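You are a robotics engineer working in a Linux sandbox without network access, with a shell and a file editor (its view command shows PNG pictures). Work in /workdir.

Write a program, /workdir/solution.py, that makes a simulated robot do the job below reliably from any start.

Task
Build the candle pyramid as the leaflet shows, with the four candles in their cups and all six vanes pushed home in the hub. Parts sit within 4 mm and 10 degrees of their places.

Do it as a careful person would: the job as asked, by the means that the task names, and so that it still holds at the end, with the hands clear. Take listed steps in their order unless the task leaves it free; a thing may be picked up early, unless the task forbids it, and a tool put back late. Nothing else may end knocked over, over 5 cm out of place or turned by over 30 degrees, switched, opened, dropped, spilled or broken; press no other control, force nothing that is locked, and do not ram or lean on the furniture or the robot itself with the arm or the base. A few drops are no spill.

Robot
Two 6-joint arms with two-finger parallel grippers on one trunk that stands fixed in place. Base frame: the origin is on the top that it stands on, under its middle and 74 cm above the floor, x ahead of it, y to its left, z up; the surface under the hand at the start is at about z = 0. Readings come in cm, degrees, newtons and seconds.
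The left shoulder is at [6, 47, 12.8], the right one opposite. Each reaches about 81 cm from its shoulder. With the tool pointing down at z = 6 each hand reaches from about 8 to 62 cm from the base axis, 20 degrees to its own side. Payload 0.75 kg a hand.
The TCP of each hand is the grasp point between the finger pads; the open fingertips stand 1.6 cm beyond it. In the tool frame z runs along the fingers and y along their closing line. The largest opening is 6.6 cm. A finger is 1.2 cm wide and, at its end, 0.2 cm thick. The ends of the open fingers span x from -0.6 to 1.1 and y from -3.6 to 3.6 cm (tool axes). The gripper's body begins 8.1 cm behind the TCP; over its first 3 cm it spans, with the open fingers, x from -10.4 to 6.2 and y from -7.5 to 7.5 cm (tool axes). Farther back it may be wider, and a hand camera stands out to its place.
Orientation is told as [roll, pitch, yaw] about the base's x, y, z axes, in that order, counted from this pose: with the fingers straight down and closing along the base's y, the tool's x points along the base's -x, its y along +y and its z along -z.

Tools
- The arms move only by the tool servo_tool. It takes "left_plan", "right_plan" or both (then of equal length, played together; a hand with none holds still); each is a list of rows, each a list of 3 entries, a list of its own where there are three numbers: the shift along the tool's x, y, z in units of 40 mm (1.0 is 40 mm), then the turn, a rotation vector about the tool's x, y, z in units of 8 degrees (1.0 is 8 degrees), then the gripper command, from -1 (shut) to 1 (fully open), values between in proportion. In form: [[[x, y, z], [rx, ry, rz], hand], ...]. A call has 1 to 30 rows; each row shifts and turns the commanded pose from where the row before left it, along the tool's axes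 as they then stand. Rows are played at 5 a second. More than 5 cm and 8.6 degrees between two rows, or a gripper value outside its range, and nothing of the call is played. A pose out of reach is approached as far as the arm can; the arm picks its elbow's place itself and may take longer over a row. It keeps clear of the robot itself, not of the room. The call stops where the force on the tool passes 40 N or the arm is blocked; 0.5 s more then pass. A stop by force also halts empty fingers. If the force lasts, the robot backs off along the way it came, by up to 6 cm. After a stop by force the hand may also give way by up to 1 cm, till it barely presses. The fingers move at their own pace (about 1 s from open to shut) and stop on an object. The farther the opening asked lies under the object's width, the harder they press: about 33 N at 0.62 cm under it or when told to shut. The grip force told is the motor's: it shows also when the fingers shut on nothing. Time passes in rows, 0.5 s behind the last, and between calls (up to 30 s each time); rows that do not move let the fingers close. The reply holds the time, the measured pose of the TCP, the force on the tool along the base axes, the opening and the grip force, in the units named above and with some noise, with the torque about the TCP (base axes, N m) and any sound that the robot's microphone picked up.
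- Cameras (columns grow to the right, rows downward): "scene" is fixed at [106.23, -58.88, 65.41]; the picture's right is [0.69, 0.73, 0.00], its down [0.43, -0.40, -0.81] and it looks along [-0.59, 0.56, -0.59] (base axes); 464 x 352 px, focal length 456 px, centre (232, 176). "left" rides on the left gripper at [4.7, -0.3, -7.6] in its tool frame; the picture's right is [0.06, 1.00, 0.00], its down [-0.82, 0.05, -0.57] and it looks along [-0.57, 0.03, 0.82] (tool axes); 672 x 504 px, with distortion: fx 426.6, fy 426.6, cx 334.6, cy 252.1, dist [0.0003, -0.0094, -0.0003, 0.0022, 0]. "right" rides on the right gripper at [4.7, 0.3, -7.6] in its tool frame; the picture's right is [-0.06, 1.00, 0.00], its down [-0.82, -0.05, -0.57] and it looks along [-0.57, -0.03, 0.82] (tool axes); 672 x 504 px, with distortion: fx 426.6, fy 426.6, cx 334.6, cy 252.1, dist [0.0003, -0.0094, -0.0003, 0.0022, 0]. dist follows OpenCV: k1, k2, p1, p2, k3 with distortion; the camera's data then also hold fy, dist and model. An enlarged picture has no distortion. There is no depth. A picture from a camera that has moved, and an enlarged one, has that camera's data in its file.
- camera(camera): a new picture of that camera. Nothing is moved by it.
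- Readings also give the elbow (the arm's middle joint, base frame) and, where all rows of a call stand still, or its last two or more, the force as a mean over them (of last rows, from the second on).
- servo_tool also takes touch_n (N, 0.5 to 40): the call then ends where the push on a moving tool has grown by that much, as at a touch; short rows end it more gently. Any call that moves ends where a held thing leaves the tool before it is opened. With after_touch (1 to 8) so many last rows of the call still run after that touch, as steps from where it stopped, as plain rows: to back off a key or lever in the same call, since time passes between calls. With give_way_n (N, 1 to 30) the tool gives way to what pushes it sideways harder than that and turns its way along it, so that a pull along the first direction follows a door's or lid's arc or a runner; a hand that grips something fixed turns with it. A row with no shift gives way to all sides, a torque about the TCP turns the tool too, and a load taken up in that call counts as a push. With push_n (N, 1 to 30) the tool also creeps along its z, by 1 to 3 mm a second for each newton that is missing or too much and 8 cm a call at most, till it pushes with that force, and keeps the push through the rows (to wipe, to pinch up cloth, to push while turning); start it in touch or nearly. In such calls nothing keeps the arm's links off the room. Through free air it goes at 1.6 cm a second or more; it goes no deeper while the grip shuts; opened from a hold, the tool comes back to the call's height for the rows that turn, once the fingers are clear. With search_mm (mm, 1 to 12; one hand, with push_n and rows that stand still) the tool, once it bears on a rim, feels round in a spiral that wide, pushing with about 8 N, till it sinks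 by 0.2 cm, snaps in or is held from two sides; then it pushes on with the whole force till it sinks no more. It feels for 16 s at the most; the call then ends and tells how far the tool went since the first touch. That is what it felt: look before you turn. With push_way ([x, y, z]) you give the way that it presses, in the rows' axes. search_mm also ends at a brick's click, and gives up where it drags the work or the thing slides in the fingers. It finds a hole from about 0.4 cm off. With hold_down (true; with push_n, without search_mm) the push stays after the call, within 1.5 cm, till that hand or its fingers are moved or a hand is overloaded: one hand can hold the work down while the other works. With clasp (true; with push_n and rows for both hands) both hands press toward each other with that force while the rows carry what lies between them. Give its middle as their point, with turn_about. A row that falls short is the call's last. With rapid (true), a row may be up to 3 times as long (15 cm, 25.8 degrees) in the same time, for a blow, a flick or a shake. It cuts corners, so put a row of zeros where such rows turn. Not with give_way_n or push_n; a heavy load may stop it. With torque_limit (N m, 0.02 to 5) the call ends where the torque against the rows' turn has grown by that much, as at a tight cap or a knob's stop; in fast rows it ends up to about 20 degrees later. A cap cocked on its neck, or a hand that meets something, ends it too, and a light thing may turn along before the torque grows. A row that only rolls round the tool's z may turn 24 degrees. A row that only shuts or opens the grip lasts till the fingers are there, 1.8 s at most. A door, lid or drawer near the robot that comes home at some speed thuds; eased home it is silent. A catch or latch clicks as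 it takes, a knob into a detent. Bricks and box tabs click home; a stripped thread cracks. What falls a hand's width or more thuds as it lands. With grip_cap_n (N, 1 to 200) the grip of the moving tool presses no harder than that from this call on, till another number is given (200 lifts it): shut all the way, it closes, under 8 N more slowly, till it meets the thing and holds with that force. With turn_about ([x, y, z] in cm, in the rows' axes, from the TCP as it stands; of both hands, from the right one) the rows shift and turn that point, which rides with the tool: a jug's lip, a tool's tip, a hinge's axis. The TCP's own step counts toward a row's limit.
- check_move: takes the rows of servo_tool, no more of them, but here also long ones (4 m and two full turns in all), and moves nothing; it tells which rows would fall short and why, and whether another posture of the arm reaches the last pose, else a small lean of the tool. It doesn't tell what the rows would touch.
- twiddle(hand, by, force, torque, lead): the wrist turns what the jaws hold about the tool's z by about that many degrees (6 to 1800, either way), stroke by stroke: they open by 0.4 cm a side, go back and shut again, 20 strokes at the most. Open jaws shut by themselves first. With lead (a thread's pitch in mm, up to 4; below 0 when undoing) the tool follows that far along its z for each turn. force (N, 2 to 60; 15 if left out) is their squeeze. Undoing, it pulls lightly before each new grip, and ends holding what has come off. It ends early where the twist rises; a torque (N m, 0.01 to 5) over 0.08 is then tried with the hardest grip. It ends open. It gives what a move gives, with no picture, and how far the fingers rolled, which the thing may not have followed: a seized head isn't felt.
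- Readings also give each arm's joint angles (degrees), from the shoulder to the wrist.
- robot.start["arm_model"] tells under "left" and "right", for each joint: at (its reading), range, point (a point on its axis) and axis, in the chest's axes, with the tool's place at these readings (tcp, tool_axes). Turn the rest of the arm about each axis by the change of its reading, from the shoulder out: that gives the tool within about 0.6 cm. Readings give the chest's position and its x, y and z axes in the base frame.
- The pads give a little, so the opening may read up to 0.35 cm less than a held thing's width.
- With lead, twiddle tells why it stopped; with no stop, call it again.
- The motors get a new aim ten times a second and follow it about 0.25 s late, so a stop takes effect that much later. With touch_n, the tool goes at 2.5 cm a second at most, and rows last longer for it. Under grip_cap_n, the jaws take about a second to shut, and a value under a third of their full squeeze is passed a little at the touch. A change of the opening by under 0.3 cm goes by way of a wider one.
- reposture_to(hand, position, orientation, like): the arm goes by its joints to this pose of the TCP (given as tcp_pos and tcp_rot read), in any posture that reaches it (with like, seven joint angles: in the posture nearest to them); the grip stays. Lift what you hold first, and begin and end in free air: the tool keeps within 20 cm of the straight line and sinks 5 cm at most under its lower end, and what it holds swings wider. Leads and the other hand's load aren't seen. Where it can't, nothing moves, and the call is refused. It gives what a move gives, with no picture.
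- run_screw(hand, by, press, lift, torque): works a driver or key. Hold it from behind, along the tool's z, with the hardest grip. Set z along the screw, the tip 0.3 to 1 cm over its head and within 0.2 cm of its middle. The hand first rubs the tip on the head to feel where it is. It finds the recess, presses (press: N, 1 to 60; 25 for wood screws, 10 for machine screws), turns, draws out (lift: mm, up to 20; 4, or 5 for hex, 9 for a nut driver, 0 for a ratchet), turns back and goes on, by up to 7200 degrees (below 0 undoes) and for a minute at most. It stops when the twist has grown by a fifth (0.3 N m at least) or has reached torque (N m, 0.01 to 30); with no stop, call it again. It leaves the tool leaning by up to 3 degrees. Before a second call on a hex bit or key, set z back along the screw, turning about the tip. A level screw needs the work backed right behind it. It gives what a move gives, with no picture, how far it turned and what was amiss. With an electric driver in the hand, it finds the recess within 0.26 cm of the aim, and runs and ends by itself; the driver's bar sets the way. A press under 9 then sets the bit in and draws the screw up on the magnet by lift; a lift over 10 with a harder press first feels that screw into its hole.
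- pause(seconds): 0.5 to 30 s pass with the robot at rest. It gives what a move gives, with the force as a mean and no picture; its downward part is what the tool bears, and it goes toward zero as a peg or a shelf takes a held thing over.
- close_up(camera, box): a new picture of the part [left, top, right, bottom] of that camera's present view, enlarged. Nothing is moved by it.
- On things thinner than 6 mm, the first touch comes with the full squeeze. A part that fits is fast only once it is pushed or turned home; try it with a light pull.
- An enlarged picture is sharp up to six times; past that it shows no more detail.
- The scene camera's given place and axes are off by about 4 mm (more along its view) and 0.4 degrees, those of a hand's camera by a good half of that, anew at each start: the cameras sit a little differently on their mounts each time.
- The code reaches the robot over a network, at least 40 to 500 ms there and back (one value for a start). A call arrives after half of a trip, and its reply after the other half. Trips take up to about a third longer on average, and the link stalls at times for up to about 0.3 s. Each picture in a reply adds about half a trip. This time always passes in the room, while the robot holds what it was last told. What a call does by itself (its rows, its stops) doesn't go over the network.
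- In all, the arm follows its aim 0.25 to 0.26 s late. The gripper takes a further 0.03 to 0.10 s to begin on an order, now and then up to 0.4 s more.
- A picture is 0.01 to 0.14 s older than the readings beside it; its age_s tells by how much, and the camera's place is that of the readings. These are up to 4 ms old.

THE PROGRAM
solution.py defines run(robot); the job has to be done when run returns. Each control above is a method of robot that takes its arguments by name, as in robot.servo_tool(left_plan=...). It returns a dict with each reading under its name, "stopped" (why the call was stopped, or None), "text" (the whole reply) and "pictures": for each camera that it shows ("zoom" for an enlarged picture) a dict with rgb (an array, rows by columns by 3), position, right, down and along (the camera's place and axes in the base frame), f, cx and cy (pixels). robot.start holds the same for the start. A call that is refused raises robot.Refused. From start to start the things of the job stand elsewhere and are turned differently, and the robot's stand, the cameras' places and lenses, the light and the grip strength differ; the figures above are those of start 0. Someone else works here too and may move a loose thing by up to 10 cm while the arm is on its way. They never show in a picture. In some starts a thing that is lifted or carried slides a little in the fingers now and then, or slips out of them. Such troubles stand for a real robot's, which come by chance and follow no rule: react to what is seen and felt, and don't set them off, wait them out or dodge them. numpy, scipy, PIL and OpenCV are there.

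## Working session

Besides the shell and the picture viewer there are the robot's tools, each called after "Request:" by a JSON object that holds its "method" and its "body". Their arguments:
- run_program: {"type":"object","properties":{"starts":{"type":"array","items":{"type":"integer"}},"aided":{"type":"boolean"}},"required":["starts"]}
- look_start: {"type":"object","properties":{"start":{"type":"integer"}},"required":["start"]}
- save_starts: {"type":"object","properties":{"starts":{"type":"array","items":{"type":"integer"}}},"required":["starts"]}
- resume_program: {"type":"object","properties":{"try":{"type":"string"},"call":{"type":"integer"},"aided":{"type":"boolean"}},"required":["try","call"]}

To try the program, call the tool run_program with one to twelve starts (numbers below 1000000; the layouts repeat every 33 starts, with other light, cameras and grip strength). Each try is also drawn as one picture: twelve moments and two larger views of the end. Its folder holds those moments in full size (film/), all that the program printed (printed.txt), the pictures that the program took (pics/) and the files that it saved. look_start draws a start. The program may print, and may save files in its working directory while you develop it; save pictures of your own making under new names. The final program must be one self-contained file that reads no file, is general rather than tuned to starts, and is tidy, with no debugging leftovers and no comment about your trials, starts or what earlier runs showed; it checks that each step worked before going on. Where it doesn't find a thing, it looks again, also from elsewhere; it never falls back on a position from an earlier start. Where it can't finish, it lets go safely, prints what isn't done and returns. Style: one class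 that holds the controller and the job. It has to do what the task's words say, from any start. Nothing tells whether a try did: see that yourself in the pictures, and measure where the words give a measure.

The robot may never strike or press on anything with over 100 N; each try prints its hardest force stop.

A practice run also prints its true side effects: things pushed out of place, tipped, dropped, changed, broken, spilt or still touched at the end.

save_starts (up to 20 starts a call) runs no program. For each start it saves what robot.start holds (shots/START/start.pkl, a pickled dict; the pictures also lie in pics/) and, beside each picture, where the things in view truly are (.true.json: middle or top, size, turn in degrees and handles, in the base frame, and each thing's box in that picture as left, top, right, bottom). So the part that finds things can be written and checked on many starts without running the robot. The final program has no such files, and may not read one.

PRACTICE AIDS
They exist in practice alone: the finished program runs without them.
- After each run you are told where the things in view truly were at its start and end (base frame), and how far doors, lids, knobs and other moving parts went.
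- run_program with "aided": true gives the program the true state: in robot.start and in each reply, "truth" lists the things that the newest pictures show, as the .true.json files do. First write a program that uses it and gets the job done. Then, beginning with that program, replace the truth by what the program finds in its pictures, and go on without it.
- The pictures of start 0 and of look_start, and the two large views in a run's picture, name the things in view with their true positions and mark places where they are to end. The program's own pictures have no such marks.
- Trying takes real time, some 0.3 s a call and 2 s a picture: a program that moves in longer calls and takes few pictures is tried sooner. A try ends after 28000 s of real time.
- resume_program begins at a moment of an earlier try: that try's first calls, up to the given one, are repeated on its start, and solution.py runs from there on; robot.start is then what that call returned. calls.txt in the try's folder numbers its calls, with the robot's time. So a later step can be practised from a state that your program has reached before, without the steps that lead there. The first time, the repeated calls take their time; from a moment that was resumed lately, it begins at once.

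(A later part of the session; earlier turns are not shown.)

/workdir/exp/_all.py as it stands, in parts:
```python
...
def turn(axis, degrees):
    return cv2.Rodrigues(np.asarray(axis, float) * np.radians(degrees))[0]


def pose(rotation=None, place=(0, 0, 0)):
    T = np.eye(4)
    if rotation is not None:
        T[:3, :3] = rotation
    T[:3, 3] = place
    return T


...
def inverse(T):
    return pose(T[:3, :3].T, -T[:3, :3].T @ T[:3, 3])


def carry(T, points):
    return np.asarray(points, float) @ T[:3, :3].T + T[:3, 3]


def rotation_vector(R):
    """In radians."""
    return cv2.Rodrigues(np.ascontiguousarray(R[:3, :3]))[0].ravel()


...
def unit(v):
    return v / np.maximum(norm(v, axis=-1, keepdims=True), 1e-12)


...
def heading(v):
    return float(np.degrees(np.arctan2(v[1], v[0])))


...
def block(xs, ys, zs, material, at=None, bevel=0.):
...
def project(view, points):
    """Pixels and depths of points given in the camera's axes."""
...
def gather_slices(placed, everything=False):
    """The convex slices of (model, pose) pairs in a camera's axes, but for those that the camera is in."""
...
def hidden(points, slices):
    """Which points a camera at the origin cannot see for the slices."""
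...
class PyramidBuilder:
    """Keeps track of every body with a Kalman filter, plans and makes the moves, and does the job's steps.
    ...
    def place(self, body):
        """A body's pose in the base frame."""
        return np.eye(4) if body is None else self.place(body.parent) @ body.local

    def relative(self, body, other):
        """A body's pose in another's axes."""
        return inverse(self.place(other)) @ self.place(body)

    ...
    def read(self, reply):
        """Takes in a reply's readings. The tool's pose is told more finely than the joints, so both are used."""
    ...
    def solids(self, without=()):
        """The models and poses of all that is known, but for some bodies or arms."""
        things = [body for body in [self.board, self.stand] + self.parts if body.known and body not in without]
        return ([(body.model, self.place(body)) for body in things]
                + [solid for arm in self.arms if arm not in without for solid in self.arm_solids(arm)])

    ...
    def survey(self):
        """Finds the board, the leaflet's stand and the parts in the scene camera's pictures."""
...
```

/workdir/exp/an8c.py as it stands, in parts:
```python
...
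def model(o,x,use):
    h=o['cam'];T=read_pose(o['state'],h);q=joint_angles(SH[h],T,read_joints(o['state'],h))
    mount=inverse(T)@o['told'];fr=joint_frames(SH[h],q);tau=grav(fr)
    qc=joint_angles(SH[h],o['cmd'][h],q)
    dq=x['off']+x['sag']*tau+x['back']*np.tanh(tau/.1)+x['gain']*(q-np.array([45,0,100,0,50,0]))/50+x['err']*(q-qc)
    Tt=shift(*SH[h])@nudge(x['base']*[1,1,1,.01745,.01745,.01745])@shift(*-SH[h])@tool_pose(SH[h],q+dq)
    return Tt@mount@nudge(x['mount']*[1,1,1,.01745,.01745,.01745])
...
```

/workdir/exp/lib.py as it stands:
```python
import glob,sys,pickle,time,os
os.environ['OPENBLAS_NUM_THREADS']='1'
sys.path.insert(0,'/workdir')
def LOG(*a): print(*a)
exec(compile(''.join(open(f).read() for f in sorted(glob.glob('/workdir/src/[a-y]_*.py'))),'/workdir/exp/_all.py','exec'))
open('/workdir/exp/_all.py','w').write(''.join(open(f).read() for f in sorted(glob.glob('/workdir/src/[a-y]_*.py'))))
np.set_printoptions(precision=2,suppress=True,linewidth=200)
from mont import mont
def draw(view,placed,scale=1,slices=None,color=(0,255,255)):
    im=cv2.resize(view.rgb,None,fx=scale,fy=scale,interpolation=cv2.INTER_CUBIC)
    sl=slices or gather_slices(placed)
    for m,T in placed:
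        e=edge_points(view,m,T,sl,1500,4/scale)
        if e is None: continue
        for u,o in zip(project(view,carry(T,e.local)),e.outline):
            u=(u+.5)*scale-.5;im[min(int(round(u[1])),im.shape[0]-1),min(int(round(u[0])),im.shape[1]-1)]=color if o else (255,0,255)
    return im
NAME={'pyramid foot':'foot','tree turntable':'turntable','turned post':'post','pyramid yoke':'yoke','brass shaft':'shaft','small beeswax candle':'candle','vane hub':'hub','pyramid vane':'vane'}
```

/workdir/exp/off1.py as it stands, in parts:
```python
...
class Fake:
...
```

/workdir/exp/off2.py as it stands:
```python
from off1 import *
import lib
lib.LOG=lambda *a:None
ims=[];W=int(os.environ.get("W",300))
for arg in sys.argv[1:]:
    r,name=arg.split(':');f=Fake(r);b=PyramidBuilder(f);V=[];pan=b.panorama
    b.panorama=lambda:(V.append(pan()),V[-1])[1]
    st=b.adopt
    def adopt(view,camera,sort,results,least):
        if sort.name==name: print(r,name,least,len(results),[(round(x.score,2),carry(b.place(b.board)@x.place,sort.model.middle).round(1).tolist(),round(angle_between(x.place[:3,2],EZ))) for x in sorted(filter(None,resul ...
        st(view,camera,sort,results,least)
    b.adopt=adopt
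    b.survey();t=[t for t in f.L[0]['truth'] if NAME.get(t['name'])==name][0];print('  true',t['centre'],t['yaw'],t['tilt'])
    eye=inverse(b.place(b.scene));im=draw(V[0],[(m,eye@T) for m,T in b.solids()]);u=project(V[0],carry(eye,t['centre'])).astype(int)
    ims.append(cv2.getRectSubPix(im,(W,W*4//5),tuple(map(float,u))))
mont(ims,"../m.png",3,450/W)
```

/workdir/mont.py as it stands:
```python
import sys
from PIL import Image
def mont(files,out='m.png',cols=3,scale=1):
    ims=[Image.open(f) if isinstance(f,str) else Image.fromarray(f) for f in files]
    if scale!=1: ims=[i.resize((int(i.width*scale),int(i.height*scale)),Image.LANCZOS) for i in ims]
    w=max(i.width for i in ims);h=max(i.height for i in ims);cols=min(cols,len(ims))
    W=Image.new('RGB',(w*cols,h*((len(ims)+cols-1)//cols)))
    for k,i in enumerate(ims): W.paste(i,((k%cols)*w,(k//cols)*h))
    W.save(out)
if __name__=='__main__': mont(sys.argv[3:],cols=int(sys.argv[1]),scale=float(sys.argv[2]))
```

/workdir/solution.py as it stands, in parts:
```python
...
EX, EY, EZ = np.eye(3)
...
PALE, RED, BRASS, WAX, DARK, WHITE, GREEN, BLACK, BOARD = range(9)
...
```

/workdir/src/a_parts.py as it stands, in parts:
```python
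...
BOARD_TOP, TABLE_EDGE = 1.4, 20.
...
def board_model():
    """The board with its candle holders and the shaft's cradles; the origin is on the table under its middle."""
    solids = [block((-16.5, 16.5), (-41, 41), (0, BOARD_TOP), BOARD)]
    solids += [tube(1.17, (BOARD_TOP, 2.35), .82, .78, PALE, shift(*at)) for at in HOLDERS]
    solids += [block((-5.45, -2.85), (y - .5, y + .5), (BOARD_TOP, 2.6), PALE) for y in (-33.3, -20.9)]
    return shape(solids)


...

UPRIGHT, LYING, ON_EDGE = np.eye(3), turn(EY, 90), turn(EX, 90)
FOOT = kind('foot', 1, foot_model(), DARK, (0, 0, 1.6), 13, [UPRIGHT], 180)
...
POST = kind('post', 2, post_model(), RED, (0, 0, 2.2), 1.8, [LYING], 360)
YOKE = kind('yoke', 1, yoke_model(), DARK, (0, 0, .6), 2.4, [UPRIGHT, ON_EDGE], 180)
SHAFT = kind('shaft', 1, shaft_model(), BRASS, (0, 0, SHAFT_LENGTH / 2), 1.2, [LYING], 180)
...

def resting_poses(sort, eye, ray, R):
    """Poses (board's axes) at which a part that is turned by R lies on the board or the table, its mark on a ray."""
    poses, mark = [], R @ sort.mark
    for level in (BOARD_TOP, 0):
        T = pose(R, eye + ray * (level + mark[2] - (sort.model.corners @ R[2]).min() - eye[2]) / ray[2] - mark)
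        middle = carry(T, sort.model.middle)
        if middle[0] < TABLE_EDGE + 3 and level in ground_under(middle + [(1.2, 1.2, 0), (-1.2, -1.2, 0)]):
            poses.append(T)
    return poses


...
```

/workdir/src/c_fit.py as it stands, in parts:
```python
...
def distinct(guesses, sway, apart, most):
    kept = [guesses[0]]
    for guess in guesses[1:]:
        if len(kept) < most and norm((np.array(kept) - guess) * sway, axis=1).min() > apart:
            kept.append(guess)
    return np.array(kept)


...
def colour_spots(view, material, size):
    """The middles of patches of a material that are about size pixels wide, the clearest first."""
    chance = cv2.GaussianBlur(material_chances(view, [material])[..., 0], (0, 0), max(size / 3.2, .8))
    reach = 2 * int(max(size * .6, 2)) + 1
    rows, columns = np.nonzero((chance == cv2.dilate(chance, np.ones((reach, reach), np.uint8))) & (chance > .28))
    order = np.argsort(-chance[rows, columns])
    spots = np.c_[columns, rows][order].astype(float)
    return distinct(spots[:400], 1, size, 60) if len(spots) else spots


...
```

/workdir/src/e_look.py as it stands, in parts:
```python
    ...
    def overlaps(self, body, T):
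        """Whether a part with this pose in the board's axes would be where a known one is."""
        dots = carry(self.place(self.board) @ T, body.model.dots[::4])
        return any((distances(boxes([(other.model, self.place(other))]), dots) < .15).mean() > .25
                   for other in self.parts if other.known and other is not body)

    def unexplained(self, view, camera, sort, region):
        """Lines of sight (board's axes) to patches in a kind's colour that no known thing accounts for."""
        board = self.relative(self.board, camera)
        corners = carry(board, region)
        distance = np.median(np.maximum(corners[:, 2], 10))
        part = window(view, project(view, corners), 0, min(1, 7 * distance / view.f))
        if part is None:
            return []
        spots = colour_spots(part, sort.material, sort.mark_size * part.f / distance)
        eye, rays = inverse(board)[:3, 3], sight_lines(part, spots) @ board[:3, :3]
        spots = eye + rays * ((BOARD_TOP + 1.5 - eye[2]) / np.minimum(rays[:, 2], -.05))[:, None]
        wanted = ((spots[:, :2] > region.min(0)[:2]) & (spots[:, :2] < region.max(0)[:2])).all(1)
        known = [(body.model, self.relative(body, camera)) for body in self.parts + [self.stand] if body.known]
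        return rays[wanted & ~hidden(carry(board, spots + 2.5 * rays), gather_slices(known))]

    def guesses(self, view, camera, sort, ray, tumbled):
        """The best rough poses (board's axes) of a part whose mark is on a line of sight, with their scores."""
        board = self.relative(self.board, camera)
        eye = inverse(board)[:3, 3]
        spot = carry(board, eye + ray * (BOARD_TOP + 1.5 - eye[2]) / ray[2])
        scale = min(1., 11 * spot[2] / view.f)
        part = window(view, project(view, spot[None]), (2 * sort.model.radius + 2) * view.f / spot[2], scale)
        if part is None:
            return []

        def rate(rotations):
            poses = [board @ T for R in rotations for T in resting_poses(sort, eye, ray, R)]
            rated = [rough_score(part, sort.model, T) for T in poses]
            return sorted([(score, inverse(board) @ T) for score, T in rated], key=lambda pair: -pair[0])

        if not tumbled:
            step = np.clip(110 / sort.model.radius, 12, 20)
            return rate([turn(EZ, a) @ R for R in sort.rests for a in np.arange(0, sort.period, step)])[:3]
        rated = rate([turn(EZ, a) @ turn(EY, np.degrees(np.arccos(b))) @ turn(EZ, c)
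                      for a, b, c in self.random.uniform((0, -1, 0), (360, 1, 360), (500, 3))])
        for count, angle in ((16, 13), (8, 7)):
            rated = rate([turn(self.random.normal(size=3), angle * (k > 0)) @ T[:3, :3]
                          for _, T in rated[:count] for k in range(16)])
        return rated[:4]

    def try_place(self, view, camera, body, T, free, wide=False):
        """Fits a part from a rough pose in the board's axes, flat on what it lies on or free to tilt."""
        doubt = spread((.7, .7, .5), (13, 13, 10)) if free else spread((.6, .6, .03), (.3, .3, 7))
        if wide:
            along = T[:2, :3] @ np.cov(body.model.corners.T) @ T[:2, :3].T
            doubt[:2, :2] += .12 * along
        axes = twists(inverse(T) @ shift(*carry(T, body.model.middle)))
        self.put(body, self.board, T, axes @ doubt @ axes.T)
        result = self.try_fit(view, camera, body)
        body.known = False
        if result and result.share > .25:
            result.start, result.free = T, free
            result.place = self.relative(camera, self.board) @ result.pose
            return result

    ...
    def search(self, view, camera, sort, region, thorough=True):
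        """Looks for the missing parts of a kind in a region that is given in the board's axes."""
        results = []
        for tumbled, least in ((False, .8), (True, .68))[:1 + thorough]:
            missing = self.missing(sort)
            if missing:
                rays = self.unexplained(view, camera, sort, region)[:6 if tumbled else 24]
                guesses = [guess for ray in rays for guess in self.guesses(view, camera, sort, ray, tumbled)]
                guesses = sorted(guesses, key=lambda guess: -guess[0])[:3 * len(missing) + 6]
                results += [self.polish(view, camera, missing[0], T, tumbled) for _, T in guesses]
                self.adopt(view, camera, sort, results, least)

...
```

```bash
cd /workdir; python3 - <<'E'
s=open('src/c_fit.py').read()
s=s.replace('''    order = np.argsort(-chance[rows, columns])
    spots = np.c_[columns, rows][order].astype(float)
    return distinct(spots[:400], 1, size, 60) if len(spots) else spots
''','''    spots = np.c_[columns, rows][np.argsort(-chance[rows, columns])]
    return spots[np.sort(np.unique(spots // (reach // 2), axis=0, return_index=True)[1])].astype(float)
''')
open('src/c_fit.py','w').write(s)
s=open('src/e_look.py').read()
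s=s.replace('''        return rays[wanted & ~hidden(carry(board, spots + 2.5 * rays), gather_slices(known))]
''','''        wanted[wanted] = ~hidden(carry(board, spots + 2.5 * rays)[wanted], gather_slices(known))
        return unit(distinct(spots[wanted], 1, sort.mark_size, 24) - eye) if wanted.any() else []
''')
s=s.replace('''        rated = rate([turn(EZ, a) @ turn(EY, np.degrees(np.arccos(b))) @ turn(EZ, c)
                      for a, b, c in self.random.uniform((0, -1, 0), (360, 1, 360), (500, 3))])
''','''        rotations = [turn(EZ, a) @ turn(EY, np.degrees(np.arccos(b))) @ turn(EZ, c)
                     for a, b, c in self.random.uniform((0, -1, 0), (360, 1, 360), (2000, 3))]
        heights = np.array([((sort.model.middle - sort.model.corners) @ R[2]).max() for R in rotations])
        rated = rate([R for R, height in zip(rotations, heights) if height < 1.6 * heights.min() + .8][:500])
''')
s=s.replace("[:6 if tumbled else 24]","[:6 if tumbled else None]")
open('src/e_look.py','w').write(s)
E
cd exp; python3 off1.py 100 101 107 113 >/tmp/o1 & python3 off1.py 123 125 129 104; wait; cat /tmp/o1; python3 off1.py 129 | tail -9
```

```text
123 12.2s fo0.5 tu0.5/t0:0 po0.4 po0.4 yo0.8/t0:0 sh0.4 ca0.5 ca0.4 ca0.5 ca0.5 hu0.4/t0:0 va6.2 va0.7 va0.6 va0.7 va0.7 n5 va0.7
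125 12.5s fo0.4 tu0.8/t18:18 po0.8 po0.9 yo0.8/t1:0 sh0.4 ca0.9 ca0.8 ca0.8 ca0.8 hu0.6/t0:0 va0.5 va0.5 va5.8 va0.4 va0.4 n5 va0.3
129 11.9s fo0.2 tu0.3/t0:0 po0.2 po0.2 yo0.1/t29:29 sh0.8 ca0.1 ca0.2 ca0.1 ca0.2 hu0.2/t0:0 va0.1 va6.3 va0.5 va0.4 va5.8 n5 va0.1
104 12.0s fo0.5 tu0.4/t0:0 po0.2 po0.3 yoke MISSING sh0.6 ca0.3 ca0.3 ca0.4 ca0.4 hu0.3/t1:0 va6.4 va0.7 va0.7 va0.7 va0.6 n5 va0.7
100 15.2s fo0.9 tu1.0/t0:0 po1.0 po1.0 yo1.0/t90:90 sh1.1 ca1.1 ca1.1 ca1.1 ca1.1 hu1.0/t0:0 va5.4 va0.9 va0.8 va1.0 va0.9 n5 va0.7
101 16.4s fo0.6 tu0.8/t1:0 po1.0 po1.0 yo0.9/t1:0 sh0.6 ca1.0 ca1.0 ca0.9 ca1.0 hu1.0/t61:60 va0.6 va0.7 va0.5 va0.7 va0.7 n5 va5.9
107 20.4s fo0.5 tu0.3/t1:0 po0.3 po0.3 yo0.6/t0:0 sh0.3 ca0.3 ca0.3 ca0.3 ca0.3 hu0.9/t81:81 va0.8 va7.1 va1.2 va1.3 va6.2 n5 va0.7
113 12.5s fo0.7 tu0.8/t0:0 po0.8 po0.8 yo0.8/t0:0 sh0.8 ca0.8 ca0.9 ca0.9 ca0.9 hu0.8/t60:60 va0.8 va0.8 va5.4 va0.8 va0.8 n5 va0.8
yoke adopt True 0.95 [0.99 0.97 0.87]
hub adopt False 0.84 [0.87 0.84 0.79]
vane adopt False 0.96 [1.   0.99 0.84]
vane adopt False 0.97 [1.   0.98 0.92]
vane adopt False 0.98 [1.   1.   0.92]
vane adopt False 0.95 [0.99 0.95 0.89]
vane adopt False 0.96 [1.   0.99 0.84]
vane adopt False 0.95 [0.99 0.98 0.85]
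129 9.5s fo0.2 tu0.3/t0:0 po0.2 po0.2 yo0.1/t29:29 sh0.8 ca0.1 ca0.2 ca0.1 ca0.2 hu0.2/t0:0 va0.1 va6.3 va0.5 va0.4 va5.8 n5 va0.1
```

```bash
cd /workdir/exp; cat > t.py <<'E'
from off1 import *
import lib
lib.LOG=lambda *a:None
for r in (129,):
    f=Fake(r);b=PyramidBuilder(f);b.survey()
    print([t['centre'] for t in f.L[0]['truth'] if 'vane' in t['name']],b.place(b.board)[:3,3])
    for p in b.parts:
        if p.name in('vane',): print(p.local[:3,3],carry(b.place(p),p.model.middle),heading(p.local[:3,0]))
E
python3 t.py; python3 off2.py 104:yoke 129:vane
```

```text
[[31.8, -30.4, 3.0], [44.7, 18.6, 2.1], [44.7, 24.8, 2.1], [44.7, 31.0, 2.1], [44.8, 37.2, 2.1], [58.7, 24.8, 2.1]] [51.45  5.1  -0.01]
[10.26 19.61  2.09] [58.65 24.68  2.07] 179.7001678899264
[10.2  26.07  1.8 ] [58.63 31.14  1.78] 179.63293675068024
[-3.89 32.34  1.79] [44.58 37.5   1.77] 179.54399224685142
[-3.86 13.62  1.81] [44.49 18.79  1.8 ] 179.54373228795333
[10.34 25.56  2.37] [58.77 30.62  2.36] 179.73703658901096
[-3.76 19.65  2.09] [44.63 24.81  2.06] 179.6838126416145
104 yoke 0.7 0 []
104 yoke 0.8 3 [(0.53, [69.0, 21.9, 1.1], 90), (0.49, [69.6, 21.3, 2.0], 0), (0.47, [69.3, 21.4, 0.6], 0)]
104 yoke 0.8 3 [(0.55, [69.0, 21.8, 1.1], 90), (0.5, [67.8, 17.7, 0.4], 0), (0.47, [69.8, 21.1, 2.2], 0)]
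104 yoke 0.68 7 [(0.66, [70.7, 15.6, 3.8], 44), (0.55, [69.0, 21.8, 1.1], 90), (0.5, [67.8, 17.7, 0.4], 0), (0.47, [69.8, 21.1, 2.2], 0)]
  true [69.6, 21.7, 1.5] 85.0 29
129 vane 0.7 0 []
129 vane 0.8 18 [(0.97, [58.7, 24.6, 2.1], 0), (0.97, [58.7, 31.1, 1.8], 0), (0.97, [44.6, 37.4, 1.8], 0), (0.97, [44.5, 18.7, 1.8], 0)]
  true [44.7, 18.6, 2.1] 90.0 90
```

```bash
cd /workdir; python3 - <<'E'
s=open('src/a_parts.py').read()
s=s.replace("2.4, [UPRIGHT, ON_EDGE], 180)","2.4, [turn(EX, a) for a in (0, 30, -30, 90)], 180)").replace("UPRIGHT, LYING, ON_EDGE = np.eye(3), turn(EY, 90), turn(EX, 90)","UPRIGHT, LYING = np.eye(3), turn(EY, 90)")
open('src/a_parts.py','w').write(s)
s=open('src/e_look.py').read()
s=s.replace("dots) < .15).mean() > .25","dots) < .7).mean() > .4")
s=s.replace('''            result.start, result.free = T, free
            result.place = self.relative(camera, self.board) @ result.pose
''','''            eye = self.relative(camera, self.board)
            result.place, result.free = eye @ result.pose, free or abs(T[2, :3]).max() < .99
            if not free:
                ray = result.place[:3, 3] - eye[:3, 3]
                yaw = np.degrees(rotation_vector(result.place @ inverse(T))[2])
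                result.place = pose(turn(EZ, yaw) @ T[:3, :3], eye[:3, 3] + ray * (T[2, 3] - eye[2, 3]) / ray[2])
''')
s=s.replace("for a in np.arange(0, sort.period, step)])[:3]","for a in np.arange(0, sort.period, step)])[:4]")
open('src/e_look.py','w').write(s)
E
cd exp; python3 off1.py 100 101 107 113 >/tmp/o1 & python3 off1.py 123 125 129 104; wait; cat /tmp/o1;python3 off2.py 104:yoke
```

```text
123 10.1s fo0.5 tu0.4/t0:0 po0.4 po0.4 yo0.7/t0:0 sh0.6 ca0.4 ca0.5 ca0.5 ca0.5 hu0.3/t0:0 va0.7 va6.5 va0.7 va0.6 va0.5 n5 va0.6
125 17.9s fo0.4 tu1.1/t17:18 po0.8 po0.9 yo0.7/t1:0 sh0.4 ca0.8 ca0.8 ca0.8 ca0.8 hu0.7/t0:0 va5.8 va0.5 va0.4 va0.4 va0.5 n5 va0.3
129 10.7s fo0.3 tu0.3/t0:0 po0.2 po0.2 yo0.2/t29:29 sh0.7 ca0.1 ca0.1 ca0.1 ca0.1 hu0.2/t0:0 va0.4 va0.2 va0.3 va6.3 va0.4 n5 va0.2
104 13.0s fo0.5 tu0.4/t0:0 po0.3 po0.3 yoke MISSING sh0.6 ca0.4 ca0.3 ca0.4 ca0.3 hu0.4/t0:0 va0.7 va0.7 va6.6 va0.7 va0.6 n5 va0.6
100 11.2s fo0.8 tu0.8/t0:0 po0.9 po0.9 yo1.1/t90:90 sh0.9 ca1.0 ca1.0 ca1.0 ca1.0 hu0.9/t0:0 va5.6 va0.6 va0.7 va0.7 va0.8 n5 va0.9
101 13.2s fo0.6 tu0.7/t0:0 po0.9 po0.9 yo0.8/t0:0 sh0.6 ca0.9 ca0.9 ca0.9 ca0.8 hu1.0/t60:60 va0.6 va0.6 va0.6 va0.7 va6.1 n5 va0.6
107 12.9s fo0.6 tu0.4/t0:0 po0.3 po0.4 yo0.6/t0:0 sh0.3 ca0.4 ca0.4 ca0.4 ca0.4 hu0.6/t81:81 va0.9 va6.9 va1.1 va1.2 va0.7 n5 va0.9
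113 13.6s fo0.7 tu0.7/t0:0 po0.7 po0.7 yo0.8/t0:0 sh0.7 ca0.8 ca0.8 ca0.8 ca0.8 hu0.9/t60:60 va0.8 va0.7 va0.9 va0.7 va0.7 n5 va5.7
104 yoke 0.7 0 []
104 yoke 0.8 4 [(0.73, [68.8, 21.9, 0.9], 30), (0.56, [69.2, 21.6, 1.4], 90), (0.49, [68.9, 18.9, 1.1], 30), (0.46, [67.9, 17.4, 0.6], 0)]
104 yoke 0.8 4 [(0.65, [69.2, 22.1, 1.3], 30), (0.54, [69.0, 21.7, 1.2], 90), (0.52, [69.1, 19.4, 1.3], 30), (0.43, [68.7, 22.5, 0.8], 0)]
104 yoke 0.68 8 [(0.66, [70.5, 15.2, 4.8], 49), (0.65, [69.2, 22.1, 1.3], 30), (0.62, [71.7, 14.6, 4.6], 51), (0.6, [72.0, 13.7, 5.8], 53)]
  true [69.6, 21.7, 1.5] 85.0 29
```

```bash
cd /workdir/exp; cat > t.py <<'E'
from off1 import *
import lib
lib.LOG=lambda *a:None
f=Fake(104);b=PyramidBuilder(f);tp=b.try_place;ims=[]
def try_place(view,camera,body,T,free,wide=False):
    x=tp(view,camera,body,T,free,wide)
    if body.name=='yoke' and len(ims)<9 and x:
        print(free,wide,T[:3,3],'->',x.place[:3,3],round(x.score,2),np.round(x.parts,2),round(x.share,2),x.place[2,:3])
        im=draw(view,[(body.model,x.pose)]);u=project(view,x.pose[None,:3,3])[0];ims.append(cv2.getRectSubPix(im,(260,180),tuple(map(float,u))))
    return x
b.try_place=try_place;b.survey();mont(ims,'../m.png',3,1.7)
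E
python3 t.py
```

```text
False True [16.35 13.55  0.4 ] -> [16.69 17.02  0.4 ] 0.73 [0.81 0.65 0.69] 0.73 [-0.    0.5   0.87]
False False [16.69 17.02  0.4 ] -> [16.87 17.81  0.4 ] 0.58 [0.72 0.27 0.7 ] 0.81 [-0.    0.5   0.87]
True False [17.24 16.01  1.2 ] -> [17.15 16.1   1.19] 0.57 [0.78 0.32 0.49] 0.52 [0.01 0.58 0.82]
False True [16.4  14.17  1.4 ] -> [16.76 16.81  1.4 ] 0.56 [0.6  0.43 0.64] 0.73 [-0.  1.  0.]
False False [16.76 16.81  1.4 ] -> [16.75 16.74  1.4 ] 0.55 [0.6  0.41 0.61] 0.66 [-0.  1.  0.]
True False [17.23 15.95  2.08] -> [17.01 15.76  1.87] 0.45 [0.49 0.11 0.78] 0.77 [-0.2   0.98 -0.06]
False True [16.35 14.4   0.  ] -> [16.06 12.58  0.  ] 0.46 [0.49 0.17 0.76] 0.47 [-0. -0.  1.]
False False [16.06 12.58  0.  ] -> [16.06 12.58  0.  ] 0.46 [0.5  0.17 0.76] 0.46 [-0. -0.  1.]
True False [16.96 11.05  1.3 ] -> [17.01 11.17  1.15] 0.44 [0.43 0.23 0.7 ] 0.52 [-0.13 -0.19  0.97]
```

View /workdir/m.png

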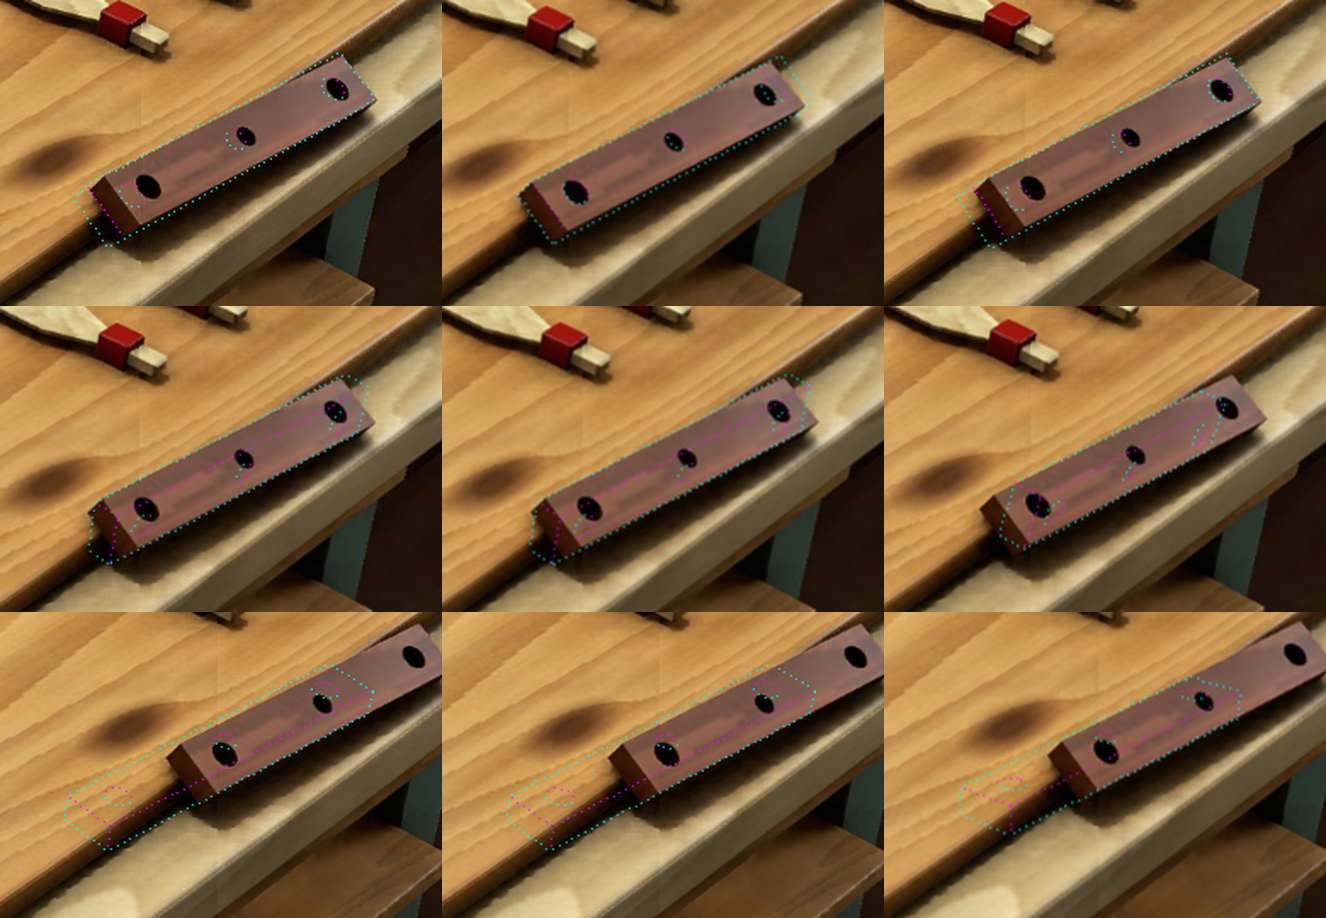

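```bash
cd /workdir; python3 - <<'E'
s=open('src/a_parts.py').read()
s=s.replace('''    solids = [block((-16.5, 16.5), (-41, 41), (0, BOARD_TOP), BOARD)]
''','''    solids = [block((-16.5, 16.5), (-41, 41), (0, BOARD_TOP), BOARD)]
    solids[0].slices = []  # it hides next to nothing, and so cannot hide a part that is guessed too low
''')
open('src/a_parts.py','w').write(s)
s=open('src/e_look.py').read()
s=s.replace('''        if result and result.share > .25:
            eye =''','''        if result and result.share > .25 and can_lie(body.model, self.relative(camera, self.board) @ result.pose):
            eye =''')
s=s.replace('''        heights = np.array([((sort.model.middle - sort.model.corners) @ R[2]).max() for R in rotations])
        rated = rate([R for R, height in zip(rotations, heights) if height < 1.6 * heights.min() + .8][:500])
''','''        rated = rate([R for R in rotations if can_lie(sort.model, R)][:500])
''')
open('src/e_look.py','w').write(s)
s=open('src/a_parts.py').read()
s=s.replace('''def resting_poses(''','''def can_lie(model, R):
    """Whether a thing that is turned so is near enough to lying flat or standing upright."""
    offsets = model.middle - model.corners
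    stands = abs(R[2, 2]) > .97 and model.radius < 9 * np.ptp(offsets[:, 0]) / 4
    return stands or (offsets @ R[2, :3]).max() < 1.6 * offsets.max(0).min() + 1.2


def resting_poses(''')
open('src/a_parts.py','w').write(s)
E
cd exp; python3 off1.py 100 101 107 113 >/tmp/o1 & python3 off1.py 123 125 129 104; wait; cat /tmp/o1;python3 off2.py 104:yoke
```

```text
123 11.4s fo0.5 tu0.4/t0:0 po0.4 po0.4 yo0.5/t1:0 sh0.7 ca0.4 ca0.4 ca0.4 ca0.4 hu0.3/t0:0 va6.4 va0.7 va0.5 va0.5 va0.7 n5 va0.7
125 13.1s fo0.5 tu1.0/t17:18 po0.8 po0.8 yo0.8/t0:0 sh0.4 ca0.7 ca0.8 ca0.8 ca0.7 hu0.6/t0:0 va5.8 va0.5 va0.4 va0.5 va0.4 n5 va0.4
129 10.1s fo0.2 tu0.3/t0:0 po0.1 po0.2 yo0.1/t29:29 sh0.9 ca0.1 ca0.1 ca0.2 ca0.2 hu0.2/t0:0 va0.1 va0.1 va0.0 va6.4 va0.0 n5 va0.1
104 10.8s fo0.5 tu0.3/t0:0 po0.2 po0.3 yo1.3/t31:29 sh0.6 ca0.3 ca0.4 ca0.3 ca0.4 hu0.3/t0:0 va0.6 va6.4 va0.7 va0.7 va0.7 n5 va0.8
100 11.7s fo0.8 tu0.9/t0:0 po0.9 po0.9 yo0.8/t90:90 sh0.8 ca1.0 ca1.0 ca1.0 ca1.0 hu0.9/t0:0 va0.8 va5.6 va0.7 va0.7 va0.6 n5 va0.7
101 14.2s fo0.6 tu0.8/t0:0 po0.9 po0.9 yo0.8/t0:0 sh0.6 ca0.9 ca0.8 ca0.9 ca0.9 hu0.8/t60:60 va0.6 va0.6 va0.7 va0.6 va0.7 n5 va6.0
107 14.6s fo0.7 tu0.4/t0:0 po0.4 po0.4 yo0.4/t0:0 sh1.2 ca0.4 ca0.4 ca0.4 ca0.4 hu0.7/t81:81 va6.9 va1.1 va0.9 va1.2 va0.8 n5 va0.9
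113 15.2s fo0.7 tu0.8/t0:0 po0.8 po0.8 yo0.9/t1:0 sh0.7 ca0.9 ca0.9 ca0.9 ca0.8 hu0.9/t60:60 va0.8 va0.8 va0.8 va0.9 va0.8 n5 va5.5
104 yoke 0.7 0 []
104 yoke 0.8 4 [(0.72, [68.8, 22.7, 0.9], 30), (0.55, [68.6, 22.7, 0.6], 0), (0.52, [69.1, 21.6, 1.4], 90), (0.4, [68.6, 22.8, 1.1], 30)]
104 yoke 0.8 4 [(0.85, [68.8, 22.6, 0.9], 30), (0.55, [68.8, 22.6, 0.8], 0), (0.52, [69.1, 21.5, 1.4], 90), (0.48, [69.7, 21.2, 2.2], 0)]
  true [69.6, 21.7, 1.5] 85.0 29
```

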